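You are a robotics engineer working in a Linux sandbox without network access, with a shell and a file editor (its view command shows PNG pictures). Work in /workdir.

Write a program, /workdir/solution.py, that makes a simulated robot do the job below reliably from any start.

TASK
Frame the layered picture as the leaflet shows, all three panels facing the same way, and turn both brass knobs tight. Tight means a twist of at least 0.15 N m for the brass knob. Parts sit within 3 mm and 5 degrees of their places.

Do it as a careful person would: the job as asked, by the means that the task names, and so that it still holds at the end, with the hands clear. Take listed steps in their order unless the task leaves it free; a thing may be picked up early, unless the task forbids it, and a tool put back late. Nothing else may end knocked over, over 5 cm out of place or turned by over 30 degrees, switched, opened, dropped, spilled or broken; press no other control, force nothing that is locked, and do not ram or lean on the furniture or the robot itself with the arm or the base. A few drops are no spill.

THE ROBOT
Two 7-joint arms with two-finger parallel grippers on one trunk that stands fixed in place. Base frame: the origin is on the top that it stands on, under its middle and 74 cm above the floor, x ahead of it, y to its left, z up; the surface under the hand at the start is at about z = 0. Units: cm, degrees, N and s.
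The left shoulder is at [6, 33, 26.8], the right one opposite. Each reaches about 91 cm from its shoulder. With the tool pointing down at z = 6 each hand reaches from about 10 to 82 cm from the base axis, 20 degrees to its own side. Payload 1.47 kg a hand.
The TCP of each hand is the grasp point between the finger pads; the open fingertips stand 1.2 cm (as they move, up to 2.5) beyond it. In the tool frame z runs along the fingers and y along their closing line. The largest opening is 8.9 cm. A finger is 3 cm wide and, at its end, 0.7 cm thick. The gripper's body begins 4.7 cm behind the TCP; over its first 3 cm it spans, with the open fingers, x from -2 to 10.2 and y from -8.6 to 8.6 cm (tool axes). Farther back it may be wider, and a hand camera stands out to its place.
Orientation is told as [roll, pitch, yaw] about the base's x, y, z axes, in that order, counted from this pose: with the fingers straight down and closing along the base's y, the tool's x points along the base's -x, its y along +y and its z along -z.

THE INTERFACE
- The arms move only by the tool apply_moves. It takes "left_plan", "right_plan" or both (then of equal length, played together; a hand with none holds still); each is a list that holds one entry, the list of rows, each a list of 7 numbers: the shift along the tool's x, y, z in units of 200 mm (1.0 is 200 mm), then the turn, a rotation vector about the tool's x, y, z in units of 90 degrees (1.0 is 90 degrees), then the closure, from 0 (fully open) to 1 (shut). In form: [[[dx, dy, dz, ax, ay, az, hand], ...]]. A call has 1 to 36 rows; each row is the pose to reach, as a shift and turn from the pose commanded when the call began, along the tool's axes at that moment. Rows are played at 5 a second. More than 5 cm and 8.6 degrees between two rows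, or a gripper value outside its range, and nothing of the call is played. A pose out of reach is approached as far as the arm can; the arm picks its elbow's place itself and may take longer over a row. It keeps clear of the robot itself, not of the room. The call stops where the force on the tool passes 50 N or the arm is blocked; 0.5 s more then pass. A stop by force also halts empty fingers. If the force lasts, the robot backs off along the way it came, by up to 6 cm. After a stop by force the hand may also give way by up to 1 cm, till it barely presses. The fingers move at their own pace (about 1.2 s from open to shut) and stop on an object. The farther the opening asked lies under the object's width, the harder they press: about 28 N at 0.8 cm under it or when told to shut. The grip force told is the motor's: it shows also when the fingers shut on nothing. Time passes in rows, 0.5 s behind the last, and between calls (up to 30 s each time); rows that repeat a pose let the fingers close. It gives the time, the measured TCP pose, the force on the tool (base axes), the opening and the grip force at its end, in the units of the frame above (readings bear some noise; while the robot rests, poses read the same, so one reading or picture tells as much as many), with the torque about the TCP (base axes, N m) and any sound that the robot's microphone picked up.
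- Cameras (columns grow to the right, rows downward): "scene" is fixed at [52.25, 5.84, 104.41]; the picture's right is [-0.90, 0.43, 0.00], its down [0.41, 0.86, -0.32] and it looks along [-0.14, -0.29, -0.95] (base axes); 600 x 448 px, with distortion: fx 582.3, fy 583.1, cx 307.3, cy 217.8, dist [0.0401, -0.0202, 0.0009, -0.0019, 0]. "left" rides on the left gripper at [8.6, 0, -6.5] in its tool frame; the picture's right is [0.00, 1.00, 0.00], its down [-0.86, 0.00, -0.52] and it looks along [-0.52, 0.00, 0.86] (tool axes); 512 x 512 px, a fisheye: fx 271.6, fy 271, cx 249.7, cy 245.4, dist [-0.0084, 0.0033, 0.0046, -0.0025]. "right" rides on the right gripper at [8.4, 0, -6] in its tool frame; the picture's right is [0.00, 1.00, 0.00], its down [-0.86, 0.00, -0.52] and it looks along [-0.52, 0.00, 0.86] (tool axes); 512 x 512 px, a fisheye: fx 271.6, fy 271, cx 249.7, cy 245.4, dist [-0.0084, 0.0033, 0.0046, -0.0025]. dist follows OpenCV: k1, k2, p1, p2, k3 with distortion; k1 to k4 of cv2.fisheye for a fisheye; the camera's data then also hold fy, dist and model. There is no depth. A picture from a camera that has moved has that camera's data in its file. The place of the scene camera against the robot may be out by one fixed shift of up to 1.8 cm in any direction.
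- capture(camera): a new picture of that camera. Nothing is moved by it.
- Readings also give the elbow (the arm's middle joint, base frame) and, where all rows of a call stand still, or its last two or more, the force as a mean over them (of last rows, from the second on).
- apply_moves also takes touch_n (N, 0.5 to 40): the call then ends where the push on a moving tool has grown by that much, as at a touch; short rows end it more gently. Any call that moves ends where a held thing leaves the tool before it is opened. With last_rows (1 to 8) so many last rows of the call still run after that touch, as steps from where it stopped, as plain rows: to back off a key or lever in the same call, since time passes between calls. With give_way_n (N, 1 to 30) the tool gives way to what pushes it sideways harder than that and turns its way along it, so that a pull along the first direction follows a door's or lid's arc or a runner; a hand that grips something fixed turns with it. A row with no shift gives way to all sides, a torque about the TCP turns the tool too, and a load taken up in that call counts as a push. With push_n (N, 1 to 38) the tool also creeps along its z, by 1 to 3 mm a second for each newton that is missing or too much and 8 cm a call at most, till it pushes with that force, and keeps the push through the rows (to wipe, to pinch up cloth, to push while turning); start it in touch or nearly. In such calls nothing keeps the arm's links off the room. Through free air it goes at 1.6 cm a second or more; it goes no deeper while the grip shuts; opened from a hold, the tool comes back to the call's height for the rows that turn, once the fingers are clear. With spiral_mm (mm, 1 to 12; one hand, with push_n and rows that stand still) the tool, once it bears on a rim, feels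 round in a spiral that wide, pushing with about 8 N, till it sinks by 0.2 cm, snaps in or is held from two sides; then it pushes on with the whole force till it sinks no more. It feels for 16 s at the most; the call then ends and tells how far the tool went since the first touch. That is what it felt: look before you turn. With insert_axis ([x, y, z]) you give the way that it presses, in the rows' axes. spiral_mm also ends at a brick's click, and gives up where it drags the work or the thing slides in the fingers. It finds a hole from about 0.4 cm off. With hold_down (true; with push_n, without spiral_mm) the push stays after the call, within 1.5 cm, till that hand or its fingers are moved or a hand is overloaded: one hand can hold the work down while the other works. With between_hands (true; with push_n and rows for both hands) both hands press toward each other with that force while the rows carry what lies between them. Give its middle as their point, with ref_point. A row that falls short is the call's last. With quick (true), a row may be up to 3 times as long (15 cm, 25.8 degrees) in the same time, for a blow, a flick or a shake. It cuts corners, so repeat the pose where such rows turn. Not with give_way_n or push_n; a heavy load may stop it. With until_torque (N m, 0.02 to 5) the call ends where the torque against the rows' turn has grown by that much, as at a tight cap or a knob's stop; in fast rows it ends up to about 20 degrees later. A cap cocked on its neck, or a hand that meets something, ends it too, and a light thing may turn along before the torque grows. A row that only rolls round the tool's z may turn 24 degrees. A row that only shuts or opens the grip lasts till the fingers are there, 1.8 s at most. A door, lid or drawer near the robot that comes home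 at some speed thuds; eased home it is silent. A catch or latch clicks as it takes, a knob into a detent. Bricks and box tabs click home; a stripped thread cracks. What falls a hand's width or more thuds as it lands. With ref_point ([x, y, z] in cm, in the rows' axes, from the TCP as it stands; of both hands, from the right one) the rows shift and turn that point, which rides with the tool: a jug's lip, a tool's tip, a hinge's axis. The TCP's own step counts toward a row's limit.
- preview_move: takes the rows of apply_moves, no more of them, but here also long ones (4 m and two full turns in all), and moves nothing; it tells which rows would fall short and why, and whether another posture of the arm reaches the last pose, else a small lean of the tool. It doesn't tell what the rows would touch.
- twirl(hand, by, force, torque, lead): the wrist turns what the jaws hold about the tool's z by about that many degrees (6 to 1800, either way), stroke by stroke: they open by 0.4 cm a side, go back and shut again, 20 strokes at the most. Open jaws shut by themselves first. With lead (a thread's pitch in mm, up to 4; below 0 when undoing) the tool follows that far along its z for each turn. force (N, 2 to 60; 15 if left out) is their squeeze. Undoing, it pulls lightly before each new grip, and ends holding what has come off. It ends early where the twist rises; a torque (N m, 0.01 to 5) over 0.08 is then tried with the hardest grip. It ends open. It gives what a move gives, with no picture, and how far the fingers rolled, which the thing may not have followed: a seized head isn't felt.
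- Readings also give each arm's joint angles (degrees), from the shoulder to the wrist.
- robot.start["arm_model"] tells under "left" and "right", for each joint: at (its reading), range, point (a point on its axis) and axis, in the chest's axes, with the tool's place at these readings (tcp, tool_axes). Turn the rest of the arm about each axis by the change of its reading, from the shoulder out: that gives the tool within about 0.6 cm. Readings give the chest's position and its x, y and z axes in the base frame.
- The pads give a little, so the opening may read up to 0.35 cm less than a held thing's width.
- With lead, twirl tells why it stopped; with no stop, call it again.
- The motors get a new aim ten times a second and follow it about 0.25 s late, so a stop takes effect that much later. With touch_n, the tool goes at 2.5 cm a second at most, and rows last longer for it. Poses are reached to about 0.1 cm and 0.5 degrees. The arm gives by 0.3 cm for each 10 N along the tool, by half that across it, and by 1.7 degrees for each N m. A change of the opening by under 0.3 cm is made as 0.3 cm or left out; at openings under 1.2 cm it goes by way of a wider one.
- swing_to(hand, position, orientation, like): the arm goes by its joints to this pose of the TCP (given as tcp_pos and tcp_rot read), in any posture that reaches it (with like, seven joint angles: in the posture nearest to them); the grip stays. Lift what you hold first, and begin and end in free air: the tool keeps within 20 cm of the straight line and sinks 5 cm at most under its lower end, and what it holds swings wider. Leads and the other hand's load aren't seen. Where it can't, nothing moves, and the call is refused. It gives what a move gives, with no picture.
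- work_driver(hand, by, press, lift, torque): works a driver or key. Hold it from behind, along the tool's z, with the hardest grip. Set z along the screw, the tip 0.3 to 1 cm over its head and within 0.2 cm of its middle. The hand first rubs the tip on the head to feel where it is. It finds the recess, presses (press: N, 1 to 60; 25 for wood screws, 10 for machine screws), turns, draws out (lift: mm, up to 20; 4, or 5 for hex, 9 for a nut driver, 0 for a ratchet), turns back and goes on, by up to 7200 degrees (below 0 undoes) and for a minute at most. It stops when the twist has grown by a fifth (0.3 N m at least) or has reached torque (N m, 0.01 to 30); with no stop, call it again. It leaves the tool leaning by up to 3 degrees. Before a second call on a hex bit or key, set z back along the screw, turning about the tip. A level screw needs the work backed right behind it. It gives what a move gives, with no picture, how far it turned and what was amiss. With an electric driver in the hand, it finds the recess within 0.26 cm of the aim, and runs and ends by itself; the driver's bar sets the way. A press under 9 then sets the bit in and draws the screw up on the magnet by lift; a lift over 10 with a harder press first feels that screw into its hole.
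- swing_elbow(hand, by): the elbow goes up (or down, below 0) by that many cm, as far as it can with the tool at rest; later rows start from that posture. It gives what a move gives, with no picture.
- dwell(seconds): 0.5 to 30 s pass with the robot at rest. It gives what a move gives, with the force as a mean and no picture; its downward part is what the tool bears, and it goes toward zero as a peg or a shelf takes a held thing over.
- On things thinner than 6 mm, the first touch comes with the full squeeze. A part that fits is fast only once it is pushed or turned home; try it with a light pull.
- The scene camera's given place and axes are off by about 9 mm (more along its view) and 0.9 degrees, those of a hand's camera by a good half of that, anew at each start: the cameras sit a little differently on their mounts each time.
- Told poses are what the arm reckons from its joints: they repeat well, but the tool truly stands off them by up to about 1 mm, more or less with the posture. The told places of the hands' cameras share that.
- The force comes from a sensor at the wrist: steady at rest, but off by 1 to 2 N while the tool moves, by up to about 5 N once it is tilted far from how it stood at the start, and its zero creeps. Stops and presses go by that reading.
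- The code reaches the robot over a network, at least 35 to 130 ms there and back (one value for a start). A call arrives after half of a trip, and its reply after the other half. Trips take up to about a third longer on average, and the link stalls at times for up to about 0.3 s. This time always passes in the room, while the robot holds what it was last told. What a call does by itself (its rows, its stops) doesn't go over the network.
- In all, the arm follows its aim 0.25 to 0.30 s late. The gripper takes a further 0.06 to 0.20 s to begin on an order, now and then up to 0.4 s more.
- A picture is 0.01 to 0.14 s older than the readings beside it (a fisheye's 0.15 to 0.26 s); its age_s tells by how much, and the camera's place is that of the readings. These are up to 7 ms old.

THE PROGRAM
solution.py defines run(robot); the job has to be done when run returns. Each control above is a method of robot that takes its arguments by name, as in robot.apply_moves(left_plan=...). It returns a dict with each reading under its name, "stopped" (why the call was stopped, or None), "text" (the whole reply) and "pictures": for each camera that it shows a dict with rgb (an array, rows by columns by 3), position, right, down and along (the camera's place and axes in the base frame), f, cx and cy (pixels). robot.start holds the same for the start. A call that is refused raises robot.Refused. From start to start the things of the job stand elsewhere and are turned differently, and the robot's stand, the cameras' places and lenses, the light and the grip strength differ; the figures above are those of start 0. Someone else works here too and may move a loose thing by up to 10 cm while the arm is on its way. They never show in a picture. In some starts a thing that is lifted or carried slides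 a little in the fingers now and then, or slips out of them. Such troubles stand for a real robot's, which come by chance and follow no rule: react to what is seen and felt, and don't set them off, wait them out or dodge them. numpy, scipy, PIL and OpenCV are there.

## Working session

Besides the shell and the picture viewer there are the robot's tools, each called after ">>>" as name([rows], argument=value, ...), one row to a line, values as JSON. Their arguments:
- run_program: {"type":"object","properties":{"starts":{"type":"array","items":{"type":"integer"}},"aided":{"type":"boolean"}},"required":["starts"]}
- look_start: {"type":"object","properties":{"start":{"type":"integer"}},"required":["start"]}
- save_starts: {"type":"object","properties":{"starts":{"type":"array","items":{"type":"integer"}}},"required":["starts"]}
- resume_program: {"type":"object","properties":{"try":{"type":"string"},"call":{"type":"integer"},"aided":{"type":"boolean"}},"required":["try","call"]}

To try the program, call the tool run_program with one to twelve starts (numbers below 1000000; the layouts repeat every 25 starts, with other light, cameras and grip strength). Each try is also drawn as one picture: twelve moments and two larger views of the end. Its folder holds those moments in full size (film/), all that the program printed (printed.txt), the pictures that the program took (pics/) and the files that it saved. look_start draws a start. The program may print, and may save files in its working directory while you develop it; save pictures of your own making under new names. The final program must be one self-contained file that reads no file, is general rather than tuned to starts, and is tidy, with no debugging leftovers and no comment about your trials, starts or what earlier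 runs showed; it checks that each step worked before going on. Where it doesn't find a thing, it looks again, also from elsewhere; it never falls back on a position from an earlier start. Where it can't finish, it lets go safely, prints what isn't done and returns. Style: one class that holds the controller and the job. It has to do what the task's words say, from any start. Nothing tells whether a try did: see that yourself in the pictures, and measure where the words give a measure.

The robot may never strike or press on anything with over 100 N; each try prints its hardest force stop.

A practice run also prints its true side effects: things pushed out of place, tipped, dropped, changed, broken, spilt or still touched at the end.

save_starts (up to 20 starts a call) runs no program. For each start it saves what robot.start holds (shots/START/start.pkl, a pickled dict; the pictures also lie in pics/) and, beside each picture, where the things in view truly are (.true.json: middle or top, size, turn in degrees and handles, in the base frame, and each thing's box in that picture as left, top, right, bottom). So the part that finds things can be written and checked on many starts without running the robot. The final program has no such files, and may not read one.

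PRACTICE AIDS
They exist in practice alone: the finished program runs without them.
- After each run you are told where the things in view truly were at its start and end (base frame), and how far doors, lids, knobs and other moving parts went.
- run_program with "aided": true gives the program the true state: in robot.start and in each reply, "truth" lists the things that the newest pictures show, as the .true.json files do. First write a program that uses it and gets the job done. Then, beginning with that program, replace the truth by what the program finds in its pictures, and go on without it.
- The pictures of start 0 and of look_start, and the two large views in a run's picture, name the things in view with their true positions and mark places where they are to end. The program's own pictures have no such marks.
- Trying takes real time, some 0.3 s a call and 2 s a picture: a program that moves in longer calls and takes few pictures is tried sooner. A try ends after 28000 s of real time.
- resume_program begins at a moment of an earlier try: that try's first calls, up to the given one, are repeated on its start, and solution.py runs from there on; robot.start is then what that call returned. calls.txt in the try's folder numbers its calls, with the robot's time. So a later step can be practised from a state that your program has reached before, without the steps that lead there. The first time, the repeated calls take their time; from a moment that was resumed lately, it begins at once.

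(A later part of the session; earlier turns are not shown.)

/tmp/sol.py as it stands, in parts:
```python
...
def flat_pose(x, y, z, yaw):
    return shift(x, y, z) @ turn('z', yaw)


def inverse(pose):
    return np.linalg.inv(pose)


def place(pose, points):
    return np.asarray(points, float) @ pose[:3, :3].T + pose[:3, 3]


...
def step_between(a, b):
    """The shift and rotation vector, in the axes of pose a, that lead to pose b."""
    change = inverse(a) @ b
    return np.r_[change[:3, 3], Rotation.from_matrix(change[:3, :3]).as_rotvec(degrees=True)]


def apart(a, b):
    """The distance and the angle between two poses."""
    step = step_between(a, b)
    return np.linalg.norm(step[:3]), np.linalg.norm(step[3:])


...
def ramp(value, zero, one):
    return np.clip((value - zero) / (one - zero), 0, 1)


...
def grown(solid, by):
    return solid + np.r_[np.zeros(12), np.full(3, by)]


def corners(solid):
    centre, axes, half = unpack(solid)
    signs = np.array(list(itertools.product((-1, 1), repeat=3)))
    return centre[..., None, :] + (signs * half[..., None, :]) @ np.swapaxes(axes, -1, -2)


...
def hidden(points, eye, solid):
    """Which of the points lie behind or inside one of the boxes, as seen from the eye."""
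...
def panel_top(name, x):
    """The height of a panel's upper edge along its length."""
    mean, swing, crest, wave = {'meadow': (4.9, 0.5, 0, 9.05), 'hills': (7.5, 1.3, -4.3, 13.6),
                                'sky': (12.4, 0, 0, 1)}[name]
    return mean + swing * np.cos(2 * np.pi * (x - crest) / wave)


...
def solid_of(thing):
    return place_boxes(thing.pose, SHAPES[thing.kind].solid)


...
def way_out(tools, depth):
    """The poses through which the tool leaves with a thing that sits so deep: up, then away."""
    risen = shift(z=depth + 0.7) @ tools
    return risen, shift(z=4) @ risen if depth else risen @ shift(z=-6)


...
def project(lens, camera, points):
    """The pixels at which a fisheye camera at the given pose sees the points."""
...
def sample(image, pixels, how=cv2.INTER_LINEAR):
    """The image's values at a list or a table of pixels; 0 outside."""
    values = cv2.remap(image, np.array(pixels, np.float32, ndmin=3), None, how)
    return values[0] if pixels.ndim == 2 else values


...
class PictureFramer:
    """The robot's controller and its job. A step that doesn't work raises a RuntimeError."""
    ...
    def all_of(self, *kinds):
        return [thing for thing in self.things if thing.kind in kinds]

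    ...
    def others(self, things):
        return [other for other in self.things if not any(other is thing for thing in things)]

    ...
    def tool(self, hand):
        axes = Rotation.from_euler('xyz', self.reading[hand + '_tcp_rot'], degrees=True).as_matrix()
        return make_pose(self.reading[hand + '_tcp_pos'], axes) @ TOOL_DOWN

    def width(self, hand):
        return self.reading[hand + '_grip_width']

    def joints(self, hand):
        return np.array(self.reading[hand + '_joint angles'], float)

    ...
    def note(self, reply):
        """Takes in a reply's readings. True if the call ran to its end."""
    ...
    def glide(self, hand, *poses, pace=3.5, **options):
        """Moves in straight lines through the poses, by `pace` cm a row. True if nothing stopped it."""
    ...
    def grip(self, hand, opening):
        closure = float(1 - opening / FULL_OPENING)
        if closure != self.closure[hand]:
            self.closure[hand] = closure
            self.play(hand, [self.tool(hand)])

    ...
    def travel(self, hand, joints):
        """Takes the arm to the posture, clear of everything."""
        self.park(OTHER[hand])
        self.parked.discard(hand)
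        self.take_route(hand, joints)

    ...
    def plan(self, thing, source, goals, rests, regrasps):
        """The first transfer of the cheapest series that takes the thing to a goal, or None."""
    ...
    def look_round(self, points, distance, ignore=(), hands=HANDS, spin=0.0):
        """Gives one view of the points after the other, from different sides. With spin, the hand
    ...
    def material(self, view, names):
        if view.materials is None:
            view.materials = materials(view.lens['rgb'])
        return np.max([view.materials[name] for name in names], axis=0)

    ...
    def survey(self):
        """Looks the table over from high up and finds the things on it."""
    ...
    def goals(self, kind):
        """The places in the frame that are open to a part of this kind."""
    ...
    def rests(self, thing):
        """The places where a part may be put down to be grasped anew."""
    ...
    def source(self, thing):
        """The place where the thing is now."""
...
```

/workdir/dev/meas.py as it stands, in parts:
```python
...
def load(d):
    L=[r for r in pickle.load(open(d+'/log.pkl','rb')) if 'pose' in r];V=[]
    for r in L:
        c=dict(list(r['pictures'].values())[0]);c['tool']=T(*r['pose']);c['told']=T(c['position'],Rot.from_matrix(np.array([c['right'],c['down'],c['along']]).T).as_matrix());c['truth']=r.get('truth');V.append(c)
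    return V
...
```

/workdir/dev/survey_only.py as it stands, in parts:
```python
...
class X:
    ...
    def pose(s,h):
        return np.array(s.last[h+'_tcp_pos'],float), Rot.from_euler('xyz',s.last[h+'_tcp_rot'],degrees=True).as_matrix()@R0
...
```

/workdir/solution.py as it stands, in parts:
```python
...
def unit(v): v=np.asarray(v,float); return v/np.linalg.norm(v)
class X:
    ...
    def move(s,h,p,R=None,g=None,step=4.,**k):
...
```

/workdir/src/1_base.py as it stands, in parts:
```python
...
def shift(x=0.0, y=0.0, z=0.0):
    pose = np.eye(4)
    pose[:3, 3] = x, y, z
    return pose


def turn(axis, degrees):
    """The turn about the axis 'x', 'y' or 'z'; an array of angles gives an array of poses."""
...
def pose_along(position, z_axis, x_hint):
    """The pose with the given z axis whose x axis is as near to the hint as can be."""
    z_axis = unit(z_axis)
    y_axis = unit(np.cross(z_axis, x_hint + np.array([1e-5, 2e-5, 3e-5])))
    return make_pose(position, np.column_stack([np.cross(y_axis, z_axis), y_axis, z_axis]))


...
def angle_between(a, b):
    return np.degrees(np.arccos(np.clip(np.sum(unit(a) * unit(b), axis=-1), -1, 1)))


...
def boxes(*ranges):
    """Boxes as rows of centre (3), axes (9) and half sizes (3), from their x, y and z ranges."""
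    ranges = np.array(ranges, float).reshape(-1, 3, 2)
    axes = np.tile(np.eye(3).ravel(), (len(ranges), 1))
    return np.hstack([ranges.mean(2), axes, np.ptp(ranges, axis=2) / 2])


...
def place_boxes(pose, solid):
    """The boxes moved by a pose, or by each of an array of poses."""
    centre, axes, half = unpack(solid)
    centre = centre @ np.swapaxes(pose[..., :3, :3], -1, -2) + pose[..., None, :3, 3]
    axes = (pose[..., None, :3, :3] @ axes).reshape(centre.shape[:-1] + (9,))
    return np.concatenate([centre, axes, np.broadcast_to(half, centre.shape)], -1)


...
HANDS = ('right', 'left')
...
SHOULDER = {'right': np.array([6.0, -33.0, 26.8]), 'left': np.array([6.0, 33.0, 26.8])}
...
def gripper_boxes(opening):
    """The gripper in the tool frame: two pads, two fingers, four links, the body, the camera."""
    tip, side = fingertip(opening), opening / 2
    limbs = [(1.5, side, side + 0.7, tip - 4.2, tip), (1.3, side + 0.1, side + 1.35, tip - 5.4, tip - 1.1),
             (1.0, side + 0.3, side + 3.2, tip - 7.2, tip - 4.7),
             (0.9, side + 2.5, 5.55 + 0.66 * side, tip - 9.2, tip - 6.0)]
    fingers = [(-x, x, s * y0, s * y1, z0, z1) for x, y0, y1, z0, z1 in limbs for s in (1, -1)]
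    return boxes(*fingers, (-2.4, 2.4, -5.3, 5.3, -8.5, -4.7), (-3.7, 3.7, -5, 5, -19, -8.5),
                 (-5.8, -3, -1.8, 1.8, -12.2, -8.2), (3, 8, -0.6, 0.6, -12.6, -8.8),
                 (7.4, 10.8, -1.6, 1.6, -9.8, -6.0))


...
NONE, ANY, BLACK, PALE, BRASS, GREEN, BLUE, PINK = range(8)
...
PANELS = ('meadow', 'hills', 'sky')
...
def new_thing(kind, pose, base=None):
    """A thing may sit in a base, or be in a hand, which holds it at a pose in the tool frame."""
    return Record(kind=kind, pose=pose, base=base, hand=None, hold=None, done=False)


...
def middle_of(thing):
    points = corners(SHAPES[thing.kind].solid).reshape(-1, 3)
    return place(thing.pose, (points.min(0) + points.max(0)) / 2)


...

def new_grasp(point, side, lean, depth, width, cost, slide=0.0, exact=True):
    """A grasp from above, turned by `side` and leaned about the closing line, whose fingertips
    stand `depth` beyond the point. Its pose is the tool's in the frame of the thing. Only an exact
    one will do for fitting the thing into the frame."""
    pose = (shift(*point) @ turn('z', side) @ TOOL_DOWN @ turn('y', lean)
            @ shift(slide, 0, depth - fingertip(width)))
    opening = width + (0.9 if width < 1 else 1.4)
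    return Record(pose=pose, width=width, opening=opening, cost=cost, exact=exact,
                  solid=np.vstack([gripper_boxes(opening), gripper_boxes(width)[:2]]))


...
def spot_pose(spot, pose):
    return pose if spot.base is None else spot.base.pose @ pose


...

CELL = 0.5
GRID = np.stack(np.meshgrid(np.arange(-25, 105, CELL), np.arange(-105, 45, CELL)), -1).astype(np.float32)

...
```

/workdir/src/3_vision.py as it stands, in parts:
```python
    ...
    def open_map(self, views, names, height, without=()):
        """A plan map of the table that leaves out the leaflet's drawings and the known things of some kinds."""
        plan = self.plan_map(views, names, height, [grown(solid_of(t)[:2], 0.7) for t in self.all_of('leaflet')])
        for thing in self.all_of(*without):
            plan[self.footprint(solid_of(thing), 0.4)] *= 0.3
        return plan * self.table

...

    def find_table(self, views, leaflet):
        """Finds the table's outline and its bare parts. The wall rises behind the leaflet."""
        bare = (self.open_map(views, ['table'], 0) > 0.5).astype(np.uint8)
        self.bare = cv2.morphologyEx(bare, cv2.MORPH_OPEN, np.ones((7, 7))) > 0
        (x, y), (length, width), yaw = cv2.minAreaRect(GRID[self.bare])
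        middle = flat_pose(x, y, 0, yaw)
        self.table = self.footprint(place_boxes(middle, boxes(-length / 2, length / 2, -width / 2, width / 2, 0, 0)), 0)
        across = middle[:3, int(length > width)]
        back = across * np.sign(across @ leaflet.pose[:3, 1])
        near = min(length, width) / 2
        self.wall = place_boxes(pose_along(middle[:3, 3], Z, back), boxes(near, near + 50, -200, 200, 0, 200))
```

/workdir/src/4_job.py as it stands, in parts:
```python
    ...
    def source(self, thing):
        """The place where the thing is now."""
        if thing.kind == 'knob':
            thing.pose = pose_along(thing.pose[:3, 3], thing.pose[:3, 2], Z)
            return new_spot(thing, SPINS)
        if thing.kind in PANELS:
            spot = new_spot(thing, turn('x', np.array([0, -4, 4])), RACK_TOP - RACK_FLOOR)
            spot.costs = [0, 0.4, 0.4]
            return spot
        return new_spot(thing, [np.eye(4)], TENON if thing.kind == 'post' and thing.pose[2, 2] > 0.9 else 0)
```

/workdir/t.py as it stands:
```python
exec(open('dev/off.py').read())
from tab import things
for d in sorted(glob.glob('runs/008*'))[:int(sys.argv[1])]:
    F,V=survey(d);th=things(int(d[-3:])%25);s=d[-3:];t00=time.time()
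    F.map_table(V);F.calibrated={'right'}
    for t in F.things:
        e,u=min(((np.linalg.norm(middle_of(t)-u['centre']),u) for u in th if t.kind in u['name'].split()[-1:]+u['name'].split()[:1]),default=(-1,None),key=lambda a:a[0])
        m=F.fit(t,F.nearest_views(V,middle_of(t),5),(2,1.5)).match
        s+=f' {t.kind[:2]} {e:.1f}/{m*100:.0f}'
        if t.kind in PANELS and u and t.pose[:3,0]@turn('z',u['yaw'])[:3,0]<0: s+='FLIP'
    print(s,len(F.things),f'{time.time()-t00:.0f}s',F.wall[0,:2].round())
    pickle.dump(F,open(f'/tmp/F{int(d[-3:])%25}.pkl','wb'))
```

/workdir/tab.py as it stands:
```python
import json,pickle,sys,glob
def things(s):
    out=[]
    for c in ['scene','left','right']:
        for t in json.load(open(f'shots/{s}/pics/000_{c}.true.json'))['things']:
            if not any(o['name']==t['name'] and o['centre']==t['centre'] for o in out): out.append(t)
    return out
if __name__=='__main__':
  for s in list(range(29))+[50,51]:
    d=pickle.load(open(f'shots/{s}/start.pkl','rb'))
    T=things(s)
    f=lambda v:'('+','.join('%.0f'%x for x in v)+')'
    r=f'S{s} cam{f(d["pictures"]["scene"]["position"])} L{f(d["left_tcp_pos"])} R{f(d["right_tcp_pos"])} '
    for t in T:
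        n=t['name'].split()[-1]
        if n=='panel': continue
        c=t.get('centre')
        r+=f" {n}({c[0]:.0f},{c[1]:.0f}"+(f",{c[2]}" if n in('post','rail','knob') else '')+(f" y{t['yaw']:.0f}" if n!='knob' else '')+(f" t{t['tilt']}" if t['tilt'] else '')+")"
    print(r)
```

View /workdir/v/a.png

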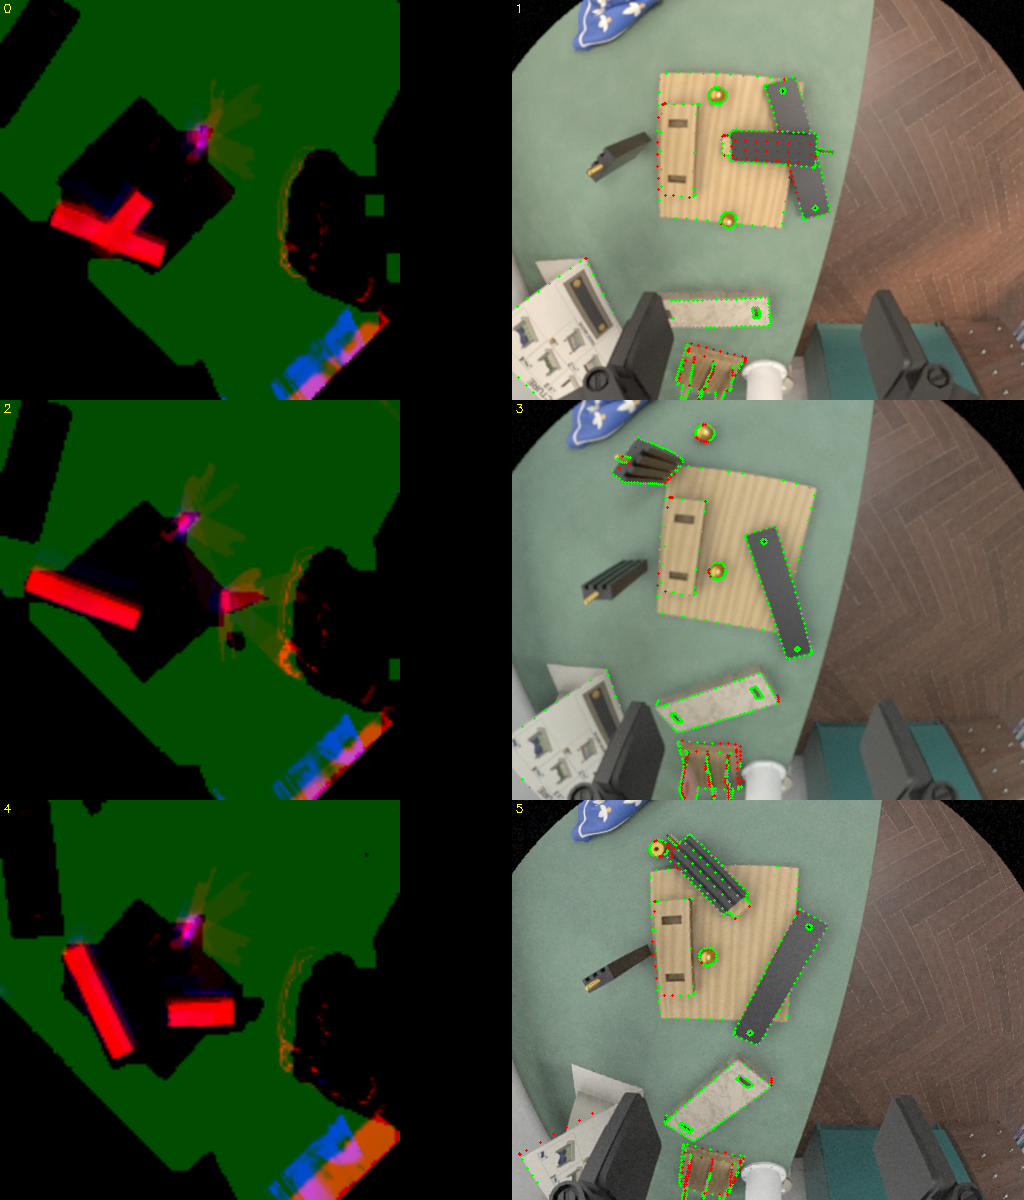

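```bash
cd /workdir && python3 - <<'E'
s=open('src/3_vision.py').read()
a=s.index("    def find_table")
s=s[:a]+'''    def find_table(self, views, leaflet):
        """Finds the table's strip and its bare parts. The wall rises along the edge behind the leaflet."""
        self.bare = self.open_map(views, ['table'], 0) > 0.5
        backs = (leaflet.pose @ turn('z', np.arange(-45, 45)))[:, :3, 1]
        depths = np.arange(-150, 150)
        profiles = np.array([np.histogram(GRID[self.bare] @ back[:2], depths)[0] for back in backs], np.float32)
        profiles = cv2.blur(profiles, (5, 1))
        best = np.sum((profiles[:, 6:] - profiles[:, :-6]) ** 2, 1).argmax()
        front, rear = depths[np.nonzero(profiles[best] > 0.25 * profiles[best].max())[0][[0, -1]]]
        depth = GRID @ backs[best, :2]
        self.wall = place_boxes(pose_along((0, 0, 0), Z, backs[best]), boxes(rear, rear + 50, -200, 200, 0, 200))
        reach = np.min([np.linalg.norm(GRID - SHOULDER[hand][:2], axis=-1) for hand in HANDS], 0)
        self.table = (depth > front - 4) & (depth < rear) & (reach < 92) & (reach > 6)
        self.bare &= self.table

'''
open('src/3_vision.py','w').write(s)
s=open('src/1_base.py').read()
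s=s.replace('''CELL = 0.5
''','''# Where the survey looks from: hand, distance and bearing from its shoulder, height, turn of the tool.
SURVEY = (('right', 46, -48, 40, -40), ('left', 46, -50, 40, 0), ('left', 34, -60, 40, 60),
          ('left', 34, -35, 40, 30), ('right', 60, -38, 36, 0), ('right', 60, -15, 36, 0),
          ('right', 36, -25, 40, 100), ('right', 42, 25, 40, 0), ('right', 32, 0, 40, -30))
CELL = 0.5
''')
s=s.replace('''def new_grasp(''','''SPINS = turn('z', np.arange(0, 360, 30))


def new_grasp(''')
open('src/1_base.py','w').write(s)
E
sed -i 's/F.wall\[0,:2\].round()/F.wall[0,:2].round(),round(np.linalg.norm(F.wall[0,:2])-25)/' t.py; python3 t.py 12 | cut -c1-4,100-
cat > tp.py <<'E'
exec(open('dev/off.py').read())
from tab import things
def world(n,flip=0):
    fam='A' if n in (0,1,6,7,13,18,20,21,23) else 'B'
    F=pickle.load(open(f'/tmp/F{n}.pkl' if os.path.exists(f'/tmp/F{n}.pkl') else '/tmp/F1.pkl' if fam=='A' else '/tmp/F4.pkl','rb'));F.calibrated={'right'};F.parked={'left'}
    if os.path.exists(f'/tmp/F{n}.pkl'): return F
    old=F.things;F.things=[]
    for u in things(n):
        k=u['name'].split()[-1];k=u['name'].split()[0] if k=='panel' else k
        R=turn('z',u['yaw'])
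        if k=='post' and u['tilt']>45: R=R@turn('y',90 if flip else -90)
        if k=='knob': R=R@turn('y',u['tilt'])
        t=new_thing(k,R);t.pose=shift(*(np.array(u['centre'])-middle_of(t)))@R;F.things.append(t)
    F.things+=[t for t in old if not F.all_of(t.kind)]
    return F
def show(w):
    T=spot_pose(w.spot,w.pose)@w.grasp.pose
    return f'{w.cost:.1f}/{angle_between(T[:3,2],-Z):.0f}d'
for n in map(int,sys.argv[1:]):
    F=world(n);s=f'{n}:';t0=time.time()
    for t in sorted(F.all_of('post'),key=lambda t:t.pose[2,2])+[F.all_of(k)[0] for k in PANELS+('rail',)]+F.all_of('knob'):
        s+=f' {t.kind[:2]}'
        for _ in range(3):
            p=F.plan(t,F.source(t),F.goals(t.kind),F.rests(t),2 if t.kind=='knob' and t.pose[2,2]<-.3 else 1)
            if p is None: s+=' NONE';g=F.goals(t.kind)[0];t.pose=spot_pose(g,g.poses[0]);break
            s+=f"[{p.pick.hand[0]} {show(p.pick)} {show(p.put)}"+(f' drop{p.put.pose[2,3]-p.put.spot.poses[0][2,3]:.1f}' if p.put.pose[2,3]>p.put.spot.poses[0][2,3]+.01 else '')+']'
            t.pose=spot_pose(p.put.spot,p.put.spot.poses[0])
            if p.put.spot.final: break
        t.done=True
    print(s,f'{time.time()-t0:.0f}s',flush=True)
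E
OMP_NUM_THREADS=1 python3 tp.py 0 1 2 4
```

```text
101 o 0.1/62 kn 0.1/77 kn 0.3/74 12 8s [-49. -47.] 43
102 .1/59 kn 0.2/81 kn 0.1/76 12 8s [55. 56.] 53
104 1/77 kn 0.1/72 kn 0.1/65 12 9s [56. 56.] 54
106 1/59 kn 0.5/57 kn 0.4/63 12 9s [-49. -46.] 42
109 o 0.2/47 kn 0.1/75 kn 0.1/73 12 9s [54. 55.] 52
113 o 0.3/59 kn 0.2/78 kn 0.4/63 12 8s [-49. -46.] 42
114 1/61 kn 0.2/85 kn 0.1/86 12 13s [56. 56.] 54
116 .1/60 kn 0.1/68 kn 0.4/52 12 9s [56. 56.] 54
118 1/80 kn 0.1/71 kn 0.2/58 12 8s [-48. -45.] 41
120 o 0.2/55 kn 0.2/70 kn 0.2/51 12 9s [-49. -47.] 43
123 3/66 kn 0.2/78 kn 22.3/57 12 8s [-48. -45.] 41
124 0.1/73 kn 0.2/73 kn 0.6/53 12 9s [58. 55.] 55
0: po[r 0.1/15d 0.1/15d] po[r 0.3/30d 0.5/30d] me NONE hi[r 0.3/10d 0.4/10d] sk[r 0.0/0d 0.0/0d] ra[r 0.8/0d 0.2/0d] kn[r 0.6/0d 0.7/0d] kn[r 0.7/0d 1.2/0d] 10s
1: po[r 2.9/46d 0.9/45d] po[l 2.4/58d 0.8/30d] me NONE hi[r 0.2/1d 0.2/0d] sk[r 0.0/0d 0.0/0d] ra[r 0.6/1d 0.2/0d] kn[r 0.4/2d 0.7/0d] kn[r 0.7/4d 0.7/0d] 6s
2: po[r 1.6/19d 0.7/75d] po[r 0.2/0d 0.1/0d] me NONE hi[r 4.2/4d 0.7/0d] sk[r 0.8/10d 0.1/10d] ra[r 0.9/15d 0.4/15d] kn[r 0.4/4d 0.7/0d] kn[r 0.9/17d 1.1/15d][r 0.7/0d 1.0/0d] 11s
4: po[r 1.3/15d 1.5/15d][r 1.4/15d 0.7/75d] po[r 1.0/43d 1.7/45d] me NONE hi[r 4.1/20d 0.8/20d] sk[r 0.9/4d 0.0/0d] ra[r 0.5/10d 0.2/0d] kn[r 0.5/2d 0.7/0d] kn[r 1.0/4d 0.8/0d][r 0.7/0d 0.8/0d] 13s
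```

```bash
cd /workdir && sed -i 's/5.55 + 0.66 \* side/5.35 + 0.73 * side/' src/1_base.py && sed -i 's/np.array(\[0, -4, 4\])), RACK/np.array([0, -3, 3, -6, 6])), RACK/; s/spot.costs = \[0, 0.4, 0.4\]/spot.costs = [0, 0.3, 0.3, 0.8, 0.8]/' src/4_job.py && export OMP_NUM_THREADS=1 && (python3 tp.py 0 1 2 3 4 5 6 7 8 9 10 11 12 > /tmp/a.txt & sleep 1; python3 tp.py 13 14 15 16 17 18 19 20 21 22 23 24 > /tmp/b.txt; wait; cat /tmp/a.txt /tmp/b.txt)
```

```text
0: po[r 0.1/15d 0.1/15d] po[r 0.3/30d 0.5/30d] me[r 2.2/6d 0.7/0d] hi[r 0.2/0d 0.3/0d] sk[r 0.1/0d 0.0/0d] ra[r 0.8/0d 0.2/0d] kn[r 0.6/0d 0.7/0d] kn[r 0.7/0d 1.2/0d] 10s
1: po[r 2.9/46d 0.9/45d] po[l 2.4/58d 0.8/30d] me[r 2.1/11d 1.3/10d] hi[r 0.2/1d 0.2/0d] sk[r 0.0/0d 0.0/0d] ra[r 0.6/1d 0.2/0d] kn[r 0.4/2d 0.7/0d] kn[r 0.7/4d 0.7/0d] 10s
2: po[r 1.6/19d 0.7/75d] po[r 0.2/0d 0.1/0d] me[r 4.6/12d 1.1/10d] hi[r 2.0/40d 3.0/40d drop4.0] sk[r 0.8/10d 0.1/10d] ra[r 0.9/15d 0.4/15d] kn[r 0.4/4d 0.7/0d] kn[r 0.9/17d 1.1/15d][r 0.7/0d 1.0/0d] 18s
3: po[r 1.2/15d 1.9/75d] po[r 0.2/15d 0.2/15d] me[l 1.9/12d 1.2/10d] hi[l 0.3/10d 0.4/10d] sk[r 0.5/20d 0.5/20d] ra[r 0.7/0d 0.7/0d] kn[r 0.6/0d 0.8/0d] kn[r 0.6/0d 1.0/0d] 13s
4: po[r 1.3/15d 1.5/15d][r 1.4/15d 0.7/75d] po[r 1.0/43d 1.7/45d] me[r 4.7/11d 1.5/10d] hi[r 1.8/39d 3.1/40d drop4.0] sk[r 0.9/3d 0.0/0d] ra[r 0.5/10d 0.2/0d] kn[r 0.5/2d 0.7/0d] kn[r 1.0/4d 0.8/0d][r 0.7/0d 0.8/0d] 21s
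5: po[r 1.7/0d 1.5/90d] po[r 0.1/0d 0.1/0d] me[r 4.4/12d 0.9/10d] hi[r 3.3/21d 1.4/20d] sk[r 0.7/0d 0.1/0d] ra[r 0.8/0d 0.2/0d] kn[r 1.1/15d 1.1/15d][r 0.7/0d 0.7/0d] kn[r 0.6/0d 0.8/0d] 19s
6: po[r 4.5/30d 0.7/60d] po[r 0.2/0d 0.2/0d] me[r 2.2/6d 0.6/0d] hi[r 0.2/0d 0.2/0d] sk[r 0.2/0d 0.1/0d] ra[r 0.7/0d 0.2/0d] kn[r 0.9/7d 1.0/0d] kn NONE 21s
7: po[r 1.6/15d 0.7/75d] po[r 0.5/45d 0.2/45d] me[r 2.2/6d 0.7/0d] hi[r 0.2/0d 0.3/0d] sk[r 0.1/0d 0.0/0d] ra[r 0.7/0d 0.2/0d] kn[r 1.1/0d 0.8/0d] kn[r 0.6/0d 1.0/0d] 12s
8: po[r 1.7/0d 4.7/90d] po[r 0.2/15d 0.2/15d] me[r 4.5/12d 1.8/10d] hi[r 3.5/3d 1.1/0d] sk[r 0.8/0d 0.0/0d] ra[r 0.6/0d 0.2/0d] kn[r 0.5/0d 0.7/0d] kn[r 0.6/0d 0.9/0d] 21s
9: po[r 1.0/19d 0.8/60d] po[r 0.1/0d 0.1/0d] me[r 4.0/21d 1.1/20d] hi[r 1.6/20d 0.8/20d] sk[r 0.7/11d 0.3/10d] ra[r 0.5/0d 0.2/0d] kn[r 0.4/2d 0.7/0d] kn[r 0.2/1d 0.7/0d] 16s
10: po[r 0.7/15d 0.7/75d] po[r 0.2/15d 0.3/15d] me[r 4.6/6d 0.7/0d] hi[r 3.2/0d 0.7/0d] sk[r 0.7/10d 0.1/10d] ra[r 0.8/0d 0.2/0d] kn[r 0.7/0d 0.7/0d] kn[r 0.6/0d 0.8/0d] 18s
11: po[r 1.1/15d 1.2/75d] po[r 1.5/45d 1.4/45d] me[l 2.1/6d 0.6/0d] hi[r 1.1/10d 0.9/10d] sk[r 0.3/20d 0.3/20d] ra[r 0.8/0d 0.4/0d] kn[r 0.6/0d 0.7/0d] kn[r 0.6/0d 0.8/0d] 17s
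12: po NONE po[r 0.1/15d 0.2/15d] me[r 5.3/12d 1.2/10d] hi[r 4.0/21d 1.1/20d] sk[r 1.0/3d 0.0/0d] ra[r 0.9/0d 0.2/0d] kn[r 1.6/0d 0.7/0d] kn[r 0.6/0d 0.7/0d] 19s
13: po[r 1.7/30d 0.9/60d] po[r 1.9/15d 1.6/15d][r 1.6/60d 1.0/30d] me[r 2.2/11d 1.3/10d] hi[r 0.2/0d 0.3/0d] sk[r 0.0/0d 0.0/0d] ra[r 0.6/0d 0.2/0d] kn[r 0.6/2d 0.7/0d] kn NONE 10s
14: po[r 1.3/15d 0.7/75d] po[r 0.1/0d 0.1/0d] me[r 4.8/11d 0.8/10d] hi[r 1.9/30d 2.3/30d drop2.0] sk[r 0.9/3d 0.0/0d] ra[r 0.4/0d 0.2/0d] kn[r 0.3/3d 0.7/0d] kn[r 0.3/1d 0.7/0d] 17s
15: po[r 1.3/45d 0.8/45d] po[r 0.1/0d 0.1/0d] me[r 4.5/12d 1.3/10d] hi[r 2.3/21d 0.7/20d] sk[r 0.8/10d 0.1/10d] ra[r 0.7/0d 0.2/0d] kn[r 1.2/25d 0.8/0d][r 0.7/0d 0.7/0d] kn[r 0.6/0d 0.8/0d] 21s
16: po[r 0.1/0d 0.1/0d] po[r 0.3/30d 0.3/30d] me[r 4.7/11d 0.9/10d] hi[r 4.2/3d 0.8/0d] sk[r 0.9/10d 0.2/10d] ra[r 0.5/2d 0.2/0d] kn[r 0.5/5d 0.7/0d] kn[r 1.0/29d 1.4/30d drop0.5][r 0.7/0d 0.7/0d] 22s
17: po[r 1.0/15d 1.5/15d][r 1.4/15d 0.7/75d] po[r 0.1/15d 0.1/15d] me[r 4.5/12d 1.5/10d] hi[r 3.7/0d 0.9/0d] sk[r 0.9/3d 0.0/0d] ra[r 0.6/0d 0.2/0d] kn[r 0.6/0d 0.7/0d] kn[r 0.6/0d 0.8/0d] 16s
18: po[r 1.6/30d 0.8/60d] po[r 0.2/30d 0.8/30d] me[r 2.1/6d 0.6/0d] hi[r 0.2/1d 0.2/0d] sk[r 0.1/0d 0.1/0d] ra[r 0.9/2d 0.2/0d] kn[r 0.5/3d 0.8/0d] kn NONE 19s
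19: po[r 2.2/0d 4.7/90d] po[r 1.7/45d 1.0/45d] me[r 4.7/12d 0.8/10d] hi[r 2.3/21d 0.6/20d] sk[r 0.7/10d 0.1/10d] ra[r 0.8/0d 0.2/0d] kn[r 0.6/0d 0.7/0d] kn NONE 21s
20: po[r 2.7/2d 1.9/90d] po[r 0.2/15d 0.1/15d] me[r 2.3/5d 0.6/0d] hi[r 0.3/9d 0.3/10d] sk[r 0.0/0d 0.0/0d] ra[r 0.8/1d 0.2/0d] kn[r 0.9/2d 0.7/0d] kn[r 2.3/11d 1.4/15d drop0.5][r 0.7/0d 0.7/0d] 19s
21: po[r 0.8/15d 2.0/15d][r 2.1/15d 1.2/75d] po[r 0.4/30d 0.4/30d] me[r 2.2/6d 0.7/0d] hi[r 0.2/0d 0.2/0d] sk[r 0.0/0d 0.0/0d] ra[r 0.7/0d 0.2/0d] kn NONE kn[r 0.7/0d 0.7/0d] 23s
22: po[r 1.8/15d 1.5/15d][r 1.4/15d 0.7/75d] po[r 0.1/15d 0.2/15d] me[r 4.7/12d 1.1/10d] hi[r 3.0/0d 0.8/0d] sk[r 0.7/10d 0.1/10d] ra[r 0.8/0d 0.2/0d] kn[r 1.1/15d 1.1/15d][r 0.7/0d 0.7/0d] kn[r 0.6/0d 1.0/0d] 25s
23: po[r 1.6/35d 0.7/45d] po[r 0.1/1d 0.1/0d] me NONE hi[r 0.2/0d 0.3/0d] sk[r 0.0/0d 0.1/0d] ra[r 0.8/1d 0.2/0d] kn[r 0.6/4d 0.7/0d] kn NONE 13s
24: po[r 1.2/15d 1.5/15d][r 1.5/30d 0.7/60d] po[r 0.1/0d 0.1/0d] me[r 4.8/6d 0.6/0d] hi[r 2.3/20d 0.6/20d] sk[r 0.7/10d 0.1/10d] ra[r 0.5/1d 0.2/0d] kn[r 0.6/2d 0.7/0d] kn[r 0.6/16d 1.2/15d drop0.5][r 0.7/0d 0.7/0d] 32s
```

```bash
cd /workdir && cat > src/5_skills.py <<'E'

    # ------------------------------------------------------------ handling a part

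    def examine(self, thing):
        """Looks at a part from close by and fits its pose. False if it isn't there."""
        points = corners(solid_of(thing)).reshape(-1, 3)
        points = points[points[:, 2] >= np.median(points[:, 2])]
        looks = self.look_round(points, 15 if thing.kind == 'knob' else 19, [thing])
        views = [next(looks)]
        while True:
            views.append(next(looks))
            fit = self.best_fit(thing, self.lookalikes(thing), views, (10, 7, 5, 3, 2, 1.5))
            sure = self.face(thing, views) > 1 if thing.kind in PANELS else thing.kind != 'post' or fit.lead > 4
            if fit.match < 0.45 or sure or len(views) == 4:
                break
        if thing.kind == 'knob' and thing.pose[2, 2] > 0.985:
            self.best_fit(thing, [shift(*thing.pose[:3, 3])], views, (3, 2, 1.5), (1, 1, 1, 0.01, 0.01, 0.01))
        return fit.match >= 0.45

    @staticmethod
    def lookalikes(thing):
        """The poses that a distant view may have taken for each other."""
        if thing.kind == 'post':
            return [thing.pose, thing.pose @ flat_pose(0.4, 0, 0, 180)]
        if thing.kind == 'knob':
            axes = [Z, -Z] + [pose[:3, 0] for pose in SPINS[::2]]
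            return [thing.pose] + [pose_along(thing.pose[:3, 3], axis, X) for axis in axes]
        return [thing.pose]

    def face(self, panel, views):
        """Turns the panel's pose round if its paint is seen on the other side. Gives how sure that is."""
        xs = np.linspace(-8, 8, 17)
        points, vote = place(panel.pose, np.column_stack([xs, 0 * xs, panel_top(panel.kind, xs) - 1.6])), 0.0
        for view in views:
            camera = self.camera(view)
            pixels, sight = project(view.lens, camera, points), camera[:3, 3] - points
            screens = np.vstack([view.robot] + [solid_of(thing) for thing in self.others([panel])])
            seen = (sample(view.inside, pixels) > 0) & ~hidden(points, camera[:3, 3], grown(screens, 0.2))
            facing = -unit(sight) @ panel.pose[:3, 1]
            weight = seen * np.sign(facing) * ramp(np.abs(facing), 0.15, 0.5) * 20 / np.linalg.norm(sight, axis=1)
            vote += weight @ (sample(self.material(view, [panel.kind]), pixels) / 255 - 0.3)
        if vote < -0.5:
            panel.pose = panel.pose @ turn('z', 180)
        return abs(vote)

    def pick(self, thing, way):
        hand, grasp = way.hand, way.grasp
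        self.calibrate(hand)
        self.grip(hand, grasp.opening)
        self.travel(hand, way.joints)
        if not self.refresh(thing, self.snap(hand)):
            raise RuntimeError(f'the {thing.kind} is no longer where it was')
        pose = spot_pose(way.spot, way.pose)
        tool = pose @ grasp.pose
        risen, away = way_out(tool, way.spot.depth)
        entry = np.eye(4)
        if thing.kind in PANELS:
            entry = shift(*(0.7 * (thing.pose @ grasp.pose - tool) @ (0, 0, 1.5, 1))[:3])
        self.move(hand, entry @ away)
        if not self.glide(hand, entry @ risen, entry @ tool, pace=0.5, touch_n=5):
            self.glide(hand, away)
            raise RuntimeError(f'the fingers met something on their way to the {thing.kind}')
        if thing.kind in PANELS:
            self.glide(hand, tool)
        self.grip(hand, 0)
        if abs(self.width(hand) - grasp.width + 0.15) > 0.5:
            self.grip(hand, min(self.width(hand) + 1.4, FULL_OPENING))
            self.glide(hand, risen, away)
            raise RuntimeError(f'the {thing.kind} was not grasped')
        thing.hand, thing.grasp, thing.base = hand, grasp, None
        thing.hold = inverse(self.tool(hand)) @ pose
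        self.move(hand, risen, pace=0.5, touch_n=12)
        self.move(hand, away, pace=2)

    def line_up(self, thing, way):
        """Brings the held thing over its place, by what the camera shows of both. Gives the tool's
        pose for that place."""
        self.travel(way.hand, way.joints)
        for _ in range(2):
            view = self.snap(way.hand)
            if not self.refresh(thing, view):
                raise RuntimeError(f'the {thing.kind} is not in the fingers as it was')
            if way.spot.base and not self.refresh(way.spot.base, view):
                raise RuntimeError(f'the {way.spot.base.kind} is no longer where it was')
            tool = spot_pose(way.spot, way.pose) @ inverse(thing.hold)
            self.move(way.hand, way_out(tool, way.spot.depth)[0], pace=1.5)
        return tool

    def put(self, thing, way):
        hand, spot = way.hand, way.spot
        tool = self.line_up(thing, way)
        if thing.kind == 'knob' and spot.final:
            return self.screw_on(thing, hand, tool)
        if spot.depth:
            tool = self.feel_in(hand, tool, spot)
        self.glide(hand, shift(z=0.5) @ tool, pace=0.5, touch_n=8)
        self.glide(hand, shift(z=-0.3) @ tool, pace=0.15, touch_n=4)
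        self.let_go(thing)
        self.move(hand, *way_out(self.tool(hand), spot.depth))

    def let_go(self, thing):
        hand, thing.hand = thing.hand, None
        self.grip(hand, thing.grasp.opening)

    def feel_in(self, hand, tool, spot):
        """Lowers the held thing till it has entered its seat; where it lands on the rim, it is
        tried again a little aside. Gives the tool's pose for the place that was found."""
        for x, y in ((0, 0), (1, 0), (-1, 0), (0, 1), (0, -1), (2, 0), (-2, 0), (1, 1), (-1, -1), (1, -1), (-1, 1)):
            aim = shift(*(spot.base.pose[:3, :2] @ (0.09 * x, 0.15 * y))) @ tool
            self.glide(hand, shift(z=spot.depth + 0.3) @ aim, pace=0.3)
            if self.glide(hand, shift(z=spot.depth - 0.7) @ aim, pace=0.12, touch_n=3):
                return aim
            self.glide(hand, shift(z=spot.depth + 0.3) @ aim)
        raise RuntimeError('the part does not go into its place')

    def screw_on(self, knob, hand, tool):
        self.glide(hand, shift(z=-0.3) @ tool, pace=0.12, touch_n=3)
        knob.hand = None
        for _ in range(2):
            self.note(self.robot.twirl(hand=hand, by=1800, force=15, torque=0.25, lead=1.0))
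        self.closure[hand] = -1
        self.grip(hand, 5)
        self.move(hand, shift(z=6) @ self.tool(hand))

    # ------------------------------------------------------------ the job

    def is_home(self, thing):
        for goal in self.goals(thing.kind):
            for pose in goal.poses:
                distance, angle = apart(spot_pose(goal, pose), thing.pose)
                if distance < 0.3 and (angle < 4 or thing.kind == 'knob'):
                    return True
        return False

    def install(self, kind):
        thing = min((t for t in self.all_of(kind) if not t.done), key=lambda t: t.pose[2, 2])
        for _ in range(4):
            if not self.examine(thing):
                raise RuntimeError(f'the {kind} is not there')
            if self.is_home(thing):
                thing.done, thing.base = True, self.all_of('plinth')[0]
                return
            transfer = self.plan(thing, self.source(thing), self.goals(kind), self.rests(thing), 1)
            if transfer is None:
                raise RuntimeError(f'no way to take the {kind} to its place')
            self.pick(thing, transfer.pick)
            self.put(thing, transfer.put)

    def run(self):
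        if not self.things:
            self.survey()
        for kind in ('post', 'post', *PANELS, 'rail', 'knob', 'knob')[sum(t.done for t in self.things):]:
            self.install(kind)


def run(robot):
    PictureFramer(robot).run()
E
cat > dev/debug.py <<'E'


# ======================= DEV ONLY =======================
import pickle, time, traceback, os
np.set_printoptions(precision=2, suppress=True, linewidth=200)
RESUME = None
LOG = []
def log(*a):
    with open('log.txt', 'a') as f: print(*a, file=f)
class Spy:
    def __init__(s, robot): s.r = robot; s.start = robot.start; s.Refused = robot.Refused; s.n = RESUME[1] if RESUME else 0; s.truth = {}; s.pics = 0
    def __getattr__(s, name):
        def call(**k):
            s.n += 1
            try: r = getattr(s.r, name)(**k)
            except s.r.Refused as e:
                log(f'   #{s.n} {name} REFUSED {str(e)[:300]}', np.round(k.get('like', [])), np.round(k.get('position', []))); raise
            if 'truth' in r: s.truth = r['truth']
            h = k.get('hand') or next((x[:-5] for x in k if x.endswith('_plan')), None)
            if name == 'capture': s.pics += 1
            if h and name != 'preview_move':
                o = {a: b for a, b in k.items() if not a.endswith('_plan') and a not in ('hand', 'position', 'orientation', 'like')}
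                dev = np.abs(np.array(r[h + '_joint angles']) - k['like']).max() if 'like' in k else 0
                log(f"   #{s.n} t{r['time_s']:.0f} {name[:5]} {h[0]} {o or ''} p{np.array(r[h + '_tcp_pos'])} F{np.round(r[h + '_wrist_force'], 1)} w{r[h + '_grip_width']}",
                    f"UNLIKE {np.round(k['like'])} {np.round(r[h + '_joint angles'])}" if dev > 12 else '', 'STOP ' + r['stopped'][:110] if r['stopped'] else '',
                    *[f'{a}={b}' for a, b in r.items() if a not in s.start and a not in ('stopped', 'text', 'truth')])
                if name == 'twirl' or 'spiral_mm' in k: log('      ', [l for l in r['text'].split('\n') if not l.startswith(('left_', 'right_', 'chest', 'time'))], r[h + '_wrist_torque'])
            return r
        return call
class Dev(PictureFramer):
    def err(s, t):
        c = [u for u in s.robot.truth if t.kind in u['name'].split()[-1:] + u['name'].split()[:1]]
        if not c: return ''
        u = min(c, key=lambda u: np.linalg.norm(middle_of(t) - u['centre']))
        return f"err{middle_of(t) - u['centre']} tilt {angle_between(t.pose[:3, 2], Z):.1f}/{u['tilt']}"
    def state(s): return {k: v for k, v in s.__dict__.items() if k != 'robot'}
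    def snap(s, hand):
        v = super().snap(hand); os.makedirs('st', exist_ok=True)
        pickle.dump((s.state(), v), open(f'st/v{s.robot.n}.pkl', 'wb')); return v
    def refresh(s, t, view):
        b = t.pose; ok = super().refresh(t, view); a = t.pose
        f = s.fit(t, [view], (2,), (1e-4,) * 6)
        log(f'  #{s.robot.n} refresh {t.kind} {ok} m{f.match:.2f} seen{f.seen:.0f}', step_between(b, a), s.err(t)); return ok
    def best_fit(s, *a, **k):
        s.last_fit = super().best_fit(*a, **k); return s.last_fit
    def examine(s, t):
        ok = super().examine(t); f = s.last_fit
        log(f' #{s.robot.n} examine {t.kind} {ok} m{f.match:.2f} lead{f.lead:.1f}', middle_of(t), s.err(t)); return ok
    def pick(s, t, w):
        log(f' #{s.robot.n} pick {t.kind} {w.hand} cost{w.cost:.1f} lean{angle_between((spot_pose(w.spot, w.pose) @ w.grasp.pose)[:3, 2], -Z):.0f}', w.joints.round(), 'grasp', w.grasp.pose[:3, 3], w.grasp.pose[:3, 2]); return super().pick(t, w)
    def put(s, t, w):
        pickle.dump((s.state(), t, w), open(f'st/p{s.robot.n}.pkl', 'wb'))
        log(f' #{s.robot.n} put {t.kind} final={w.spot.final} cost{w.cost:.1f} lean{angle_between((spot_pose(w.spot, w.pose) @ w.grasp.pose)[:3, 2], -Z):.0f}', w.joints.round()); return super().put(t, w)
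    def calibrate(s, h):
        if h not in s.calibrated: super().calibrate(h); log(' calibrated', h, s.mount[h][:3, 3], s.err(s.all_of('plinth')[0]))
    def install(s, kind):
        os.makedirs('st', exist_ok=True); pickle.dump(s.state(), open(f'st/s{s.robot.n}.pkl', 'wb'))
        log(f"#{s.robot.n} INSTALL {kind} t{s.reading['time_s']:.0f}"); return super().install(kind)
def run(robot):
    F = Dev(Spy(robot)); t0 = time.time(); os.makedirs('st', exist_ok=True)
    try:
        if RESUME:
            d = f'/workdir/runs/{RESUME[0]}/st/'
            if os.path.exists(d + f's{RESUME[1]}.pkl'): F.__dict__.update(pickle.load(open(d + f's{RESUME[1]}.pkl', 'rb')))
            else:
                st, t, w = pickle.load(open(d + f'p{RESUME[1]}.pkl', 'rb')); F.__dict__.update(st)
                if 'experiment' in globals(): return experiment(F, t, w)
                F.put(t, w)
        F.run()
    except Exception: log(traceback.format_exc()); print(traceback.format_exc().splitlines()[-1])
    print('done', sum(t.done for t in F.things), 'calls', F.robot.n, 'pics', F.robot.pics, 'real', round(time.time() - t0), 'cpu', round(time.process_time()))
E
cat > build.sh <<'E'
#!/bin/bash
# build.sh final | dev [try call] [experiment file]
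cd /workdir; cat src/[1-9]*.py > solution.py
if [ "$1" != final ]; then cat dev/debug.py >> solution.py; fi
if [ -n "$2" ]; then sed -i "s/^RESUME = None/RESUME = ('$2', $3)/" solution.py; fi
if [ -n "$4" ]; then cat $4 >> solution.py; fi
python3 -c "import solution" && rm -rf __pycache__
E
chmod +x build.sh; ./build.sh dev
```

```text
(no output)
```

>>> run_program(starts=[0,16,7,10], aided=true)

```text
start 0: the program ran to its end; ended at 203 s after 142 calls; force stops 0; side effects: none; picture: runs/009_start0/film.png
truly, at the start (base frame, cm): picture plinth middle [35.4, -14.7, 1.4], turned -124.0 degrees; frame post middle [15.5, 3.6, 9.4], turned 129.0 degrees; frame post middle [12.0, -13.9, 8.3], turned 135.0 degrees; frame rail middle [27.0, 7.3, 1.6], turned 125.0 degrees; meadow panel middle [59.0, -37.1, 3.7], turned 115.0 degrees; hills panel middle [63.8, -34.9, 5.4], turned 115.0 degrees; sky panel middle [54.3, -39.3, 7.2], turned 115.0 degrees; brass knob middle [14.0, 11.7, 2.0], turned 13.0 degrees; brass knob middle [8.8, 8.5, 2.0], turned 171.0 degrees; leaflet middle [36.6, -56.1, 13.3], turned 135.0 degrees; panel rack middle [59.0, -37.1, 1.2], turned 115.0 degrees; moulding board middle [23.6, 4.6, 1.3], turned 129.0 degrees
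truly, at the end (base frame, cm): picture plinth middle [35.4, -14.7, 1.4], turned -124.0 degrees; frame post middle [40.6, -6.8, 9.6], turned 56.0 degrees; frame post middle [30.0, -22.6, 9.6], turned -124.0 degrees; frame rail middle [27.0, 7.3, 1.6], turned 125.0 degrees; meadow panel middle [59.0, -37.1, 3.7], turned 115.0 degrees; hills panel middle [63.8, -34.9, 5.4], turned 115.0 degrees; sky panel middle [54.3, -39.3, 7.2], turned 115.0 degrees; brass knob middle [14.0, 11.7, 2.0], turned 13.0 degrees; brass knob middle [8.8, 8.5, 2.0], turned 171.0 degrees; panel rack middle [59.0, -37.1, 1.2], turned 115.0 degrees; leaflet middle [36.6, -56.1, 13.3], turned 135.0 degrees
RuntimeError: no way to take the meadow to its place
done 2 calls 142 pics 33 real 341 cpu 22

start 16: the program ran to its end; ended at 194 s after 153 calls; force stops 0; side effects: pic meadow is still touched; picture: runs/009_start16/film.png
truly, at the start (base frame, cm): picture plinth middle [35.5, -43.2, 1.4], turned 75.0 degrees; frame post middle [72.2, -68.1, 9.1], turned 8.0 degrees; frame post middle [65.2, -53.2, 8.3], turned 136.0 degrees; frame rail middle [45.3, -67.8, 1.6], turned 159.0 degrees; meadow panel middle [17.1, -23.3, 3.7], turned -41.0 degrees; hills panel middle [13.7, -27.3, 5.4], turned -41.0 degrees; sky panel middle [20.5, -19.4, 7.2], turned -41.0 degrees; brass knob middle [72.7, -75.3, 1.2], turned 106.0 degrees; brass knob middle [55.2, -62.8, 2.0], turned -146.0 degrees; leaflet middle [46.4, -7.9, 13.3], turned -41.0 degrees; moulding board middle [56.3, -65.8, 1.3], turned -50.0 degrees
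truly, at the end (base frame, cm): picture plinth middle [35.5, -43.2, 1.4], turned 75.0 degrees; frame post middle [37.9, -34.0, 9.6], turned 75.0 degrees; frame post middle [33.1, -52.4, 9.6], turned -105.0 degrees; frame rail middle [45.3, -67.8, 1.6], turned 159.0 degrees; meadow panel middle [51.5, -21.5, 61.0], turned -178.0 degrees; hills panel middle [13.7, -27.3, 5.4], turned -41.0 degrees; sky panel middle [20.7, -19.1, 7.2], turned -41.0 degrees; brass knob middle [72.7, -75.3, 1.2], turned 106.0 degrees; brass knob middle [55.2, -62.8, 2.0], turned -146.0 degrees; leaflet middle [46.4, -7.9, 13.3], turned -41.0 degrees
RuntimeError: no free way was found for the right arm
done 2 calls 153 pics 30 real 348 cpu 18

start 7: the program ran to its end; ended at 220 s after 156 calls; force stops 0; side effects: none; picture: runs/009_start7/film.png
truly, at the start (base frame, cm): picture plinth middle [39.8, -24.7, 1.4], turned 10.0 degrees; frame post middle [16.6, 16.2, 1.8], turned 82.0 degrees; frame post middle [8.9, -9.0, 8.3], turned 165.0 degrees; frame rail middle [32.7, 4.9, 1.6], turned 122.0 degrees; meadow panel middle [63.3, -43.2, 3.7], turned 104.0 degrees; hills panel middle [68.4, -42.0, 5.4], turned 104.0 degrees; sky panel middle [58.3, -44.5, 7.2], turned 104.0 degrees; brass knob middle [24.3, -1.5, 2.0], turned 76.0 degrees; brass knob middle [25.6, 5.4, 2.0], turned 27.0 degrees; leaflet middle [35.6, -57.6, 13.3], turned 135.0 degrees; moulding board middle [22.9, 5.4, 1.3], turned 122.0 degrees
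truly, at the end (base frame, cm): picture plinth middle [39.8, -24.6, 1.4], turned 11.0 degrees; frame post middle [49.1, -22.9, 9.6], turned 11.0 degrees; frame post middle [30.4, -26.4, 9.6], turned -169.0 degrees; frame rail middle [32.7, 4.9, 1.6], turned 122.0 degrees; meadow panel middle [63.3, -43.2, 3.7], turned 104.0 degrees; hills panel middle [68.4, -42.0, 5.4], turned 104.0 degrees; sky panel middle [58.3, -44.5, 7.2], turned 104.0 degrees; brass knob middle [24.3, -1.5, 2.0], turned 76.0 degrees; brass knob middle [25.6, 5.4, 2.0], turned 27.0 degrees; panel rack middle [63.3, -43.2, 1.2], turned 104.0 degrees; leaflet middle [35.6, -57.6, 13.3], turned 135.0 degrees
RuntimeError: no way to take the meadow to its place
done 2 calls 156 pics 35 real 370 cpu 24

start 10: the program ran to its end; ended at 88 s after 64 calls; force stops 0; side effects: pic post1 is still touched; picture: runs/009_start10/film.png
truly, at the start (base frame, cm): picture plinth middle [33.6, -41.5, 1.4], turned 28.0 degrees; frame post middle [64.8, -73.5, 9.1], turned 4.0 degrees; frame post middle [61.2, -51.2, 1.5], turned -144.0 degrees; frame rail middle [48.8, -69.8, 1.6], turned -60.0 degrees; meadow panel middle [20.6, -24.7, 3.7], turned -50.0 degrees; hills panel middle [16.6, -28.0, 5.4], turned -50.0 degrees; sky panel middle [24.6, -21.4, 7.2], turned -50.0 degrees; brass knob middle [60.8, -76.1, 2.0], turned -75.0 degrees; brass knob middle [54.8, -61.1, 2.0], turned -145.0 degrees; leaflet middle [40.6, -8.1, 13.3], turned -48.0 degrees; moulding board middle [55.3, -66.0, 1.3], turned -60.0 degrees; panel rack middle [20.6, -24.7, 1.2], turned -50.0 degrees
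truly, at the end (base frame, cm): picture plinth middle [33.6, -41.5, 1.4], turned 28.0 degrees; frame post middle [64.8, -73.5, 9.1], turned 4.0 degrees; frame post middle [25.3, -46.0, 11.8], turned -154.0 degrees; frame rail middle [48.8, -69.8, 1.6], turned -60.0 degrees; meadow panel middle [20.6, -24.7, 3.7], turned -50.0 degrees; hills panel middle [16.6, -28.0, 5.4], turned -50.0 degrees; sky panel middle [24.6, -21.4, 7.2], turned -50.0 degrees; brass knob middle [60.8, -76.1, 2.0], turned -75.0 degrees; brass knob middle [54.8, -61.1, 2.0], turned -145.0 degrees; panel rack middle [20.6, -24.7, 1.2], turned -50.0 degrees; moulding board middle [55.3, -66.0, 1.3], turned -60.0 degrees; leaflet middle [40.6, -8.1, 13.3], turned -48.0 degrees
RuntimeError: the post is not in the fingers as it was
done 0 calls 64 pics 18 real 156 cpu 13
```

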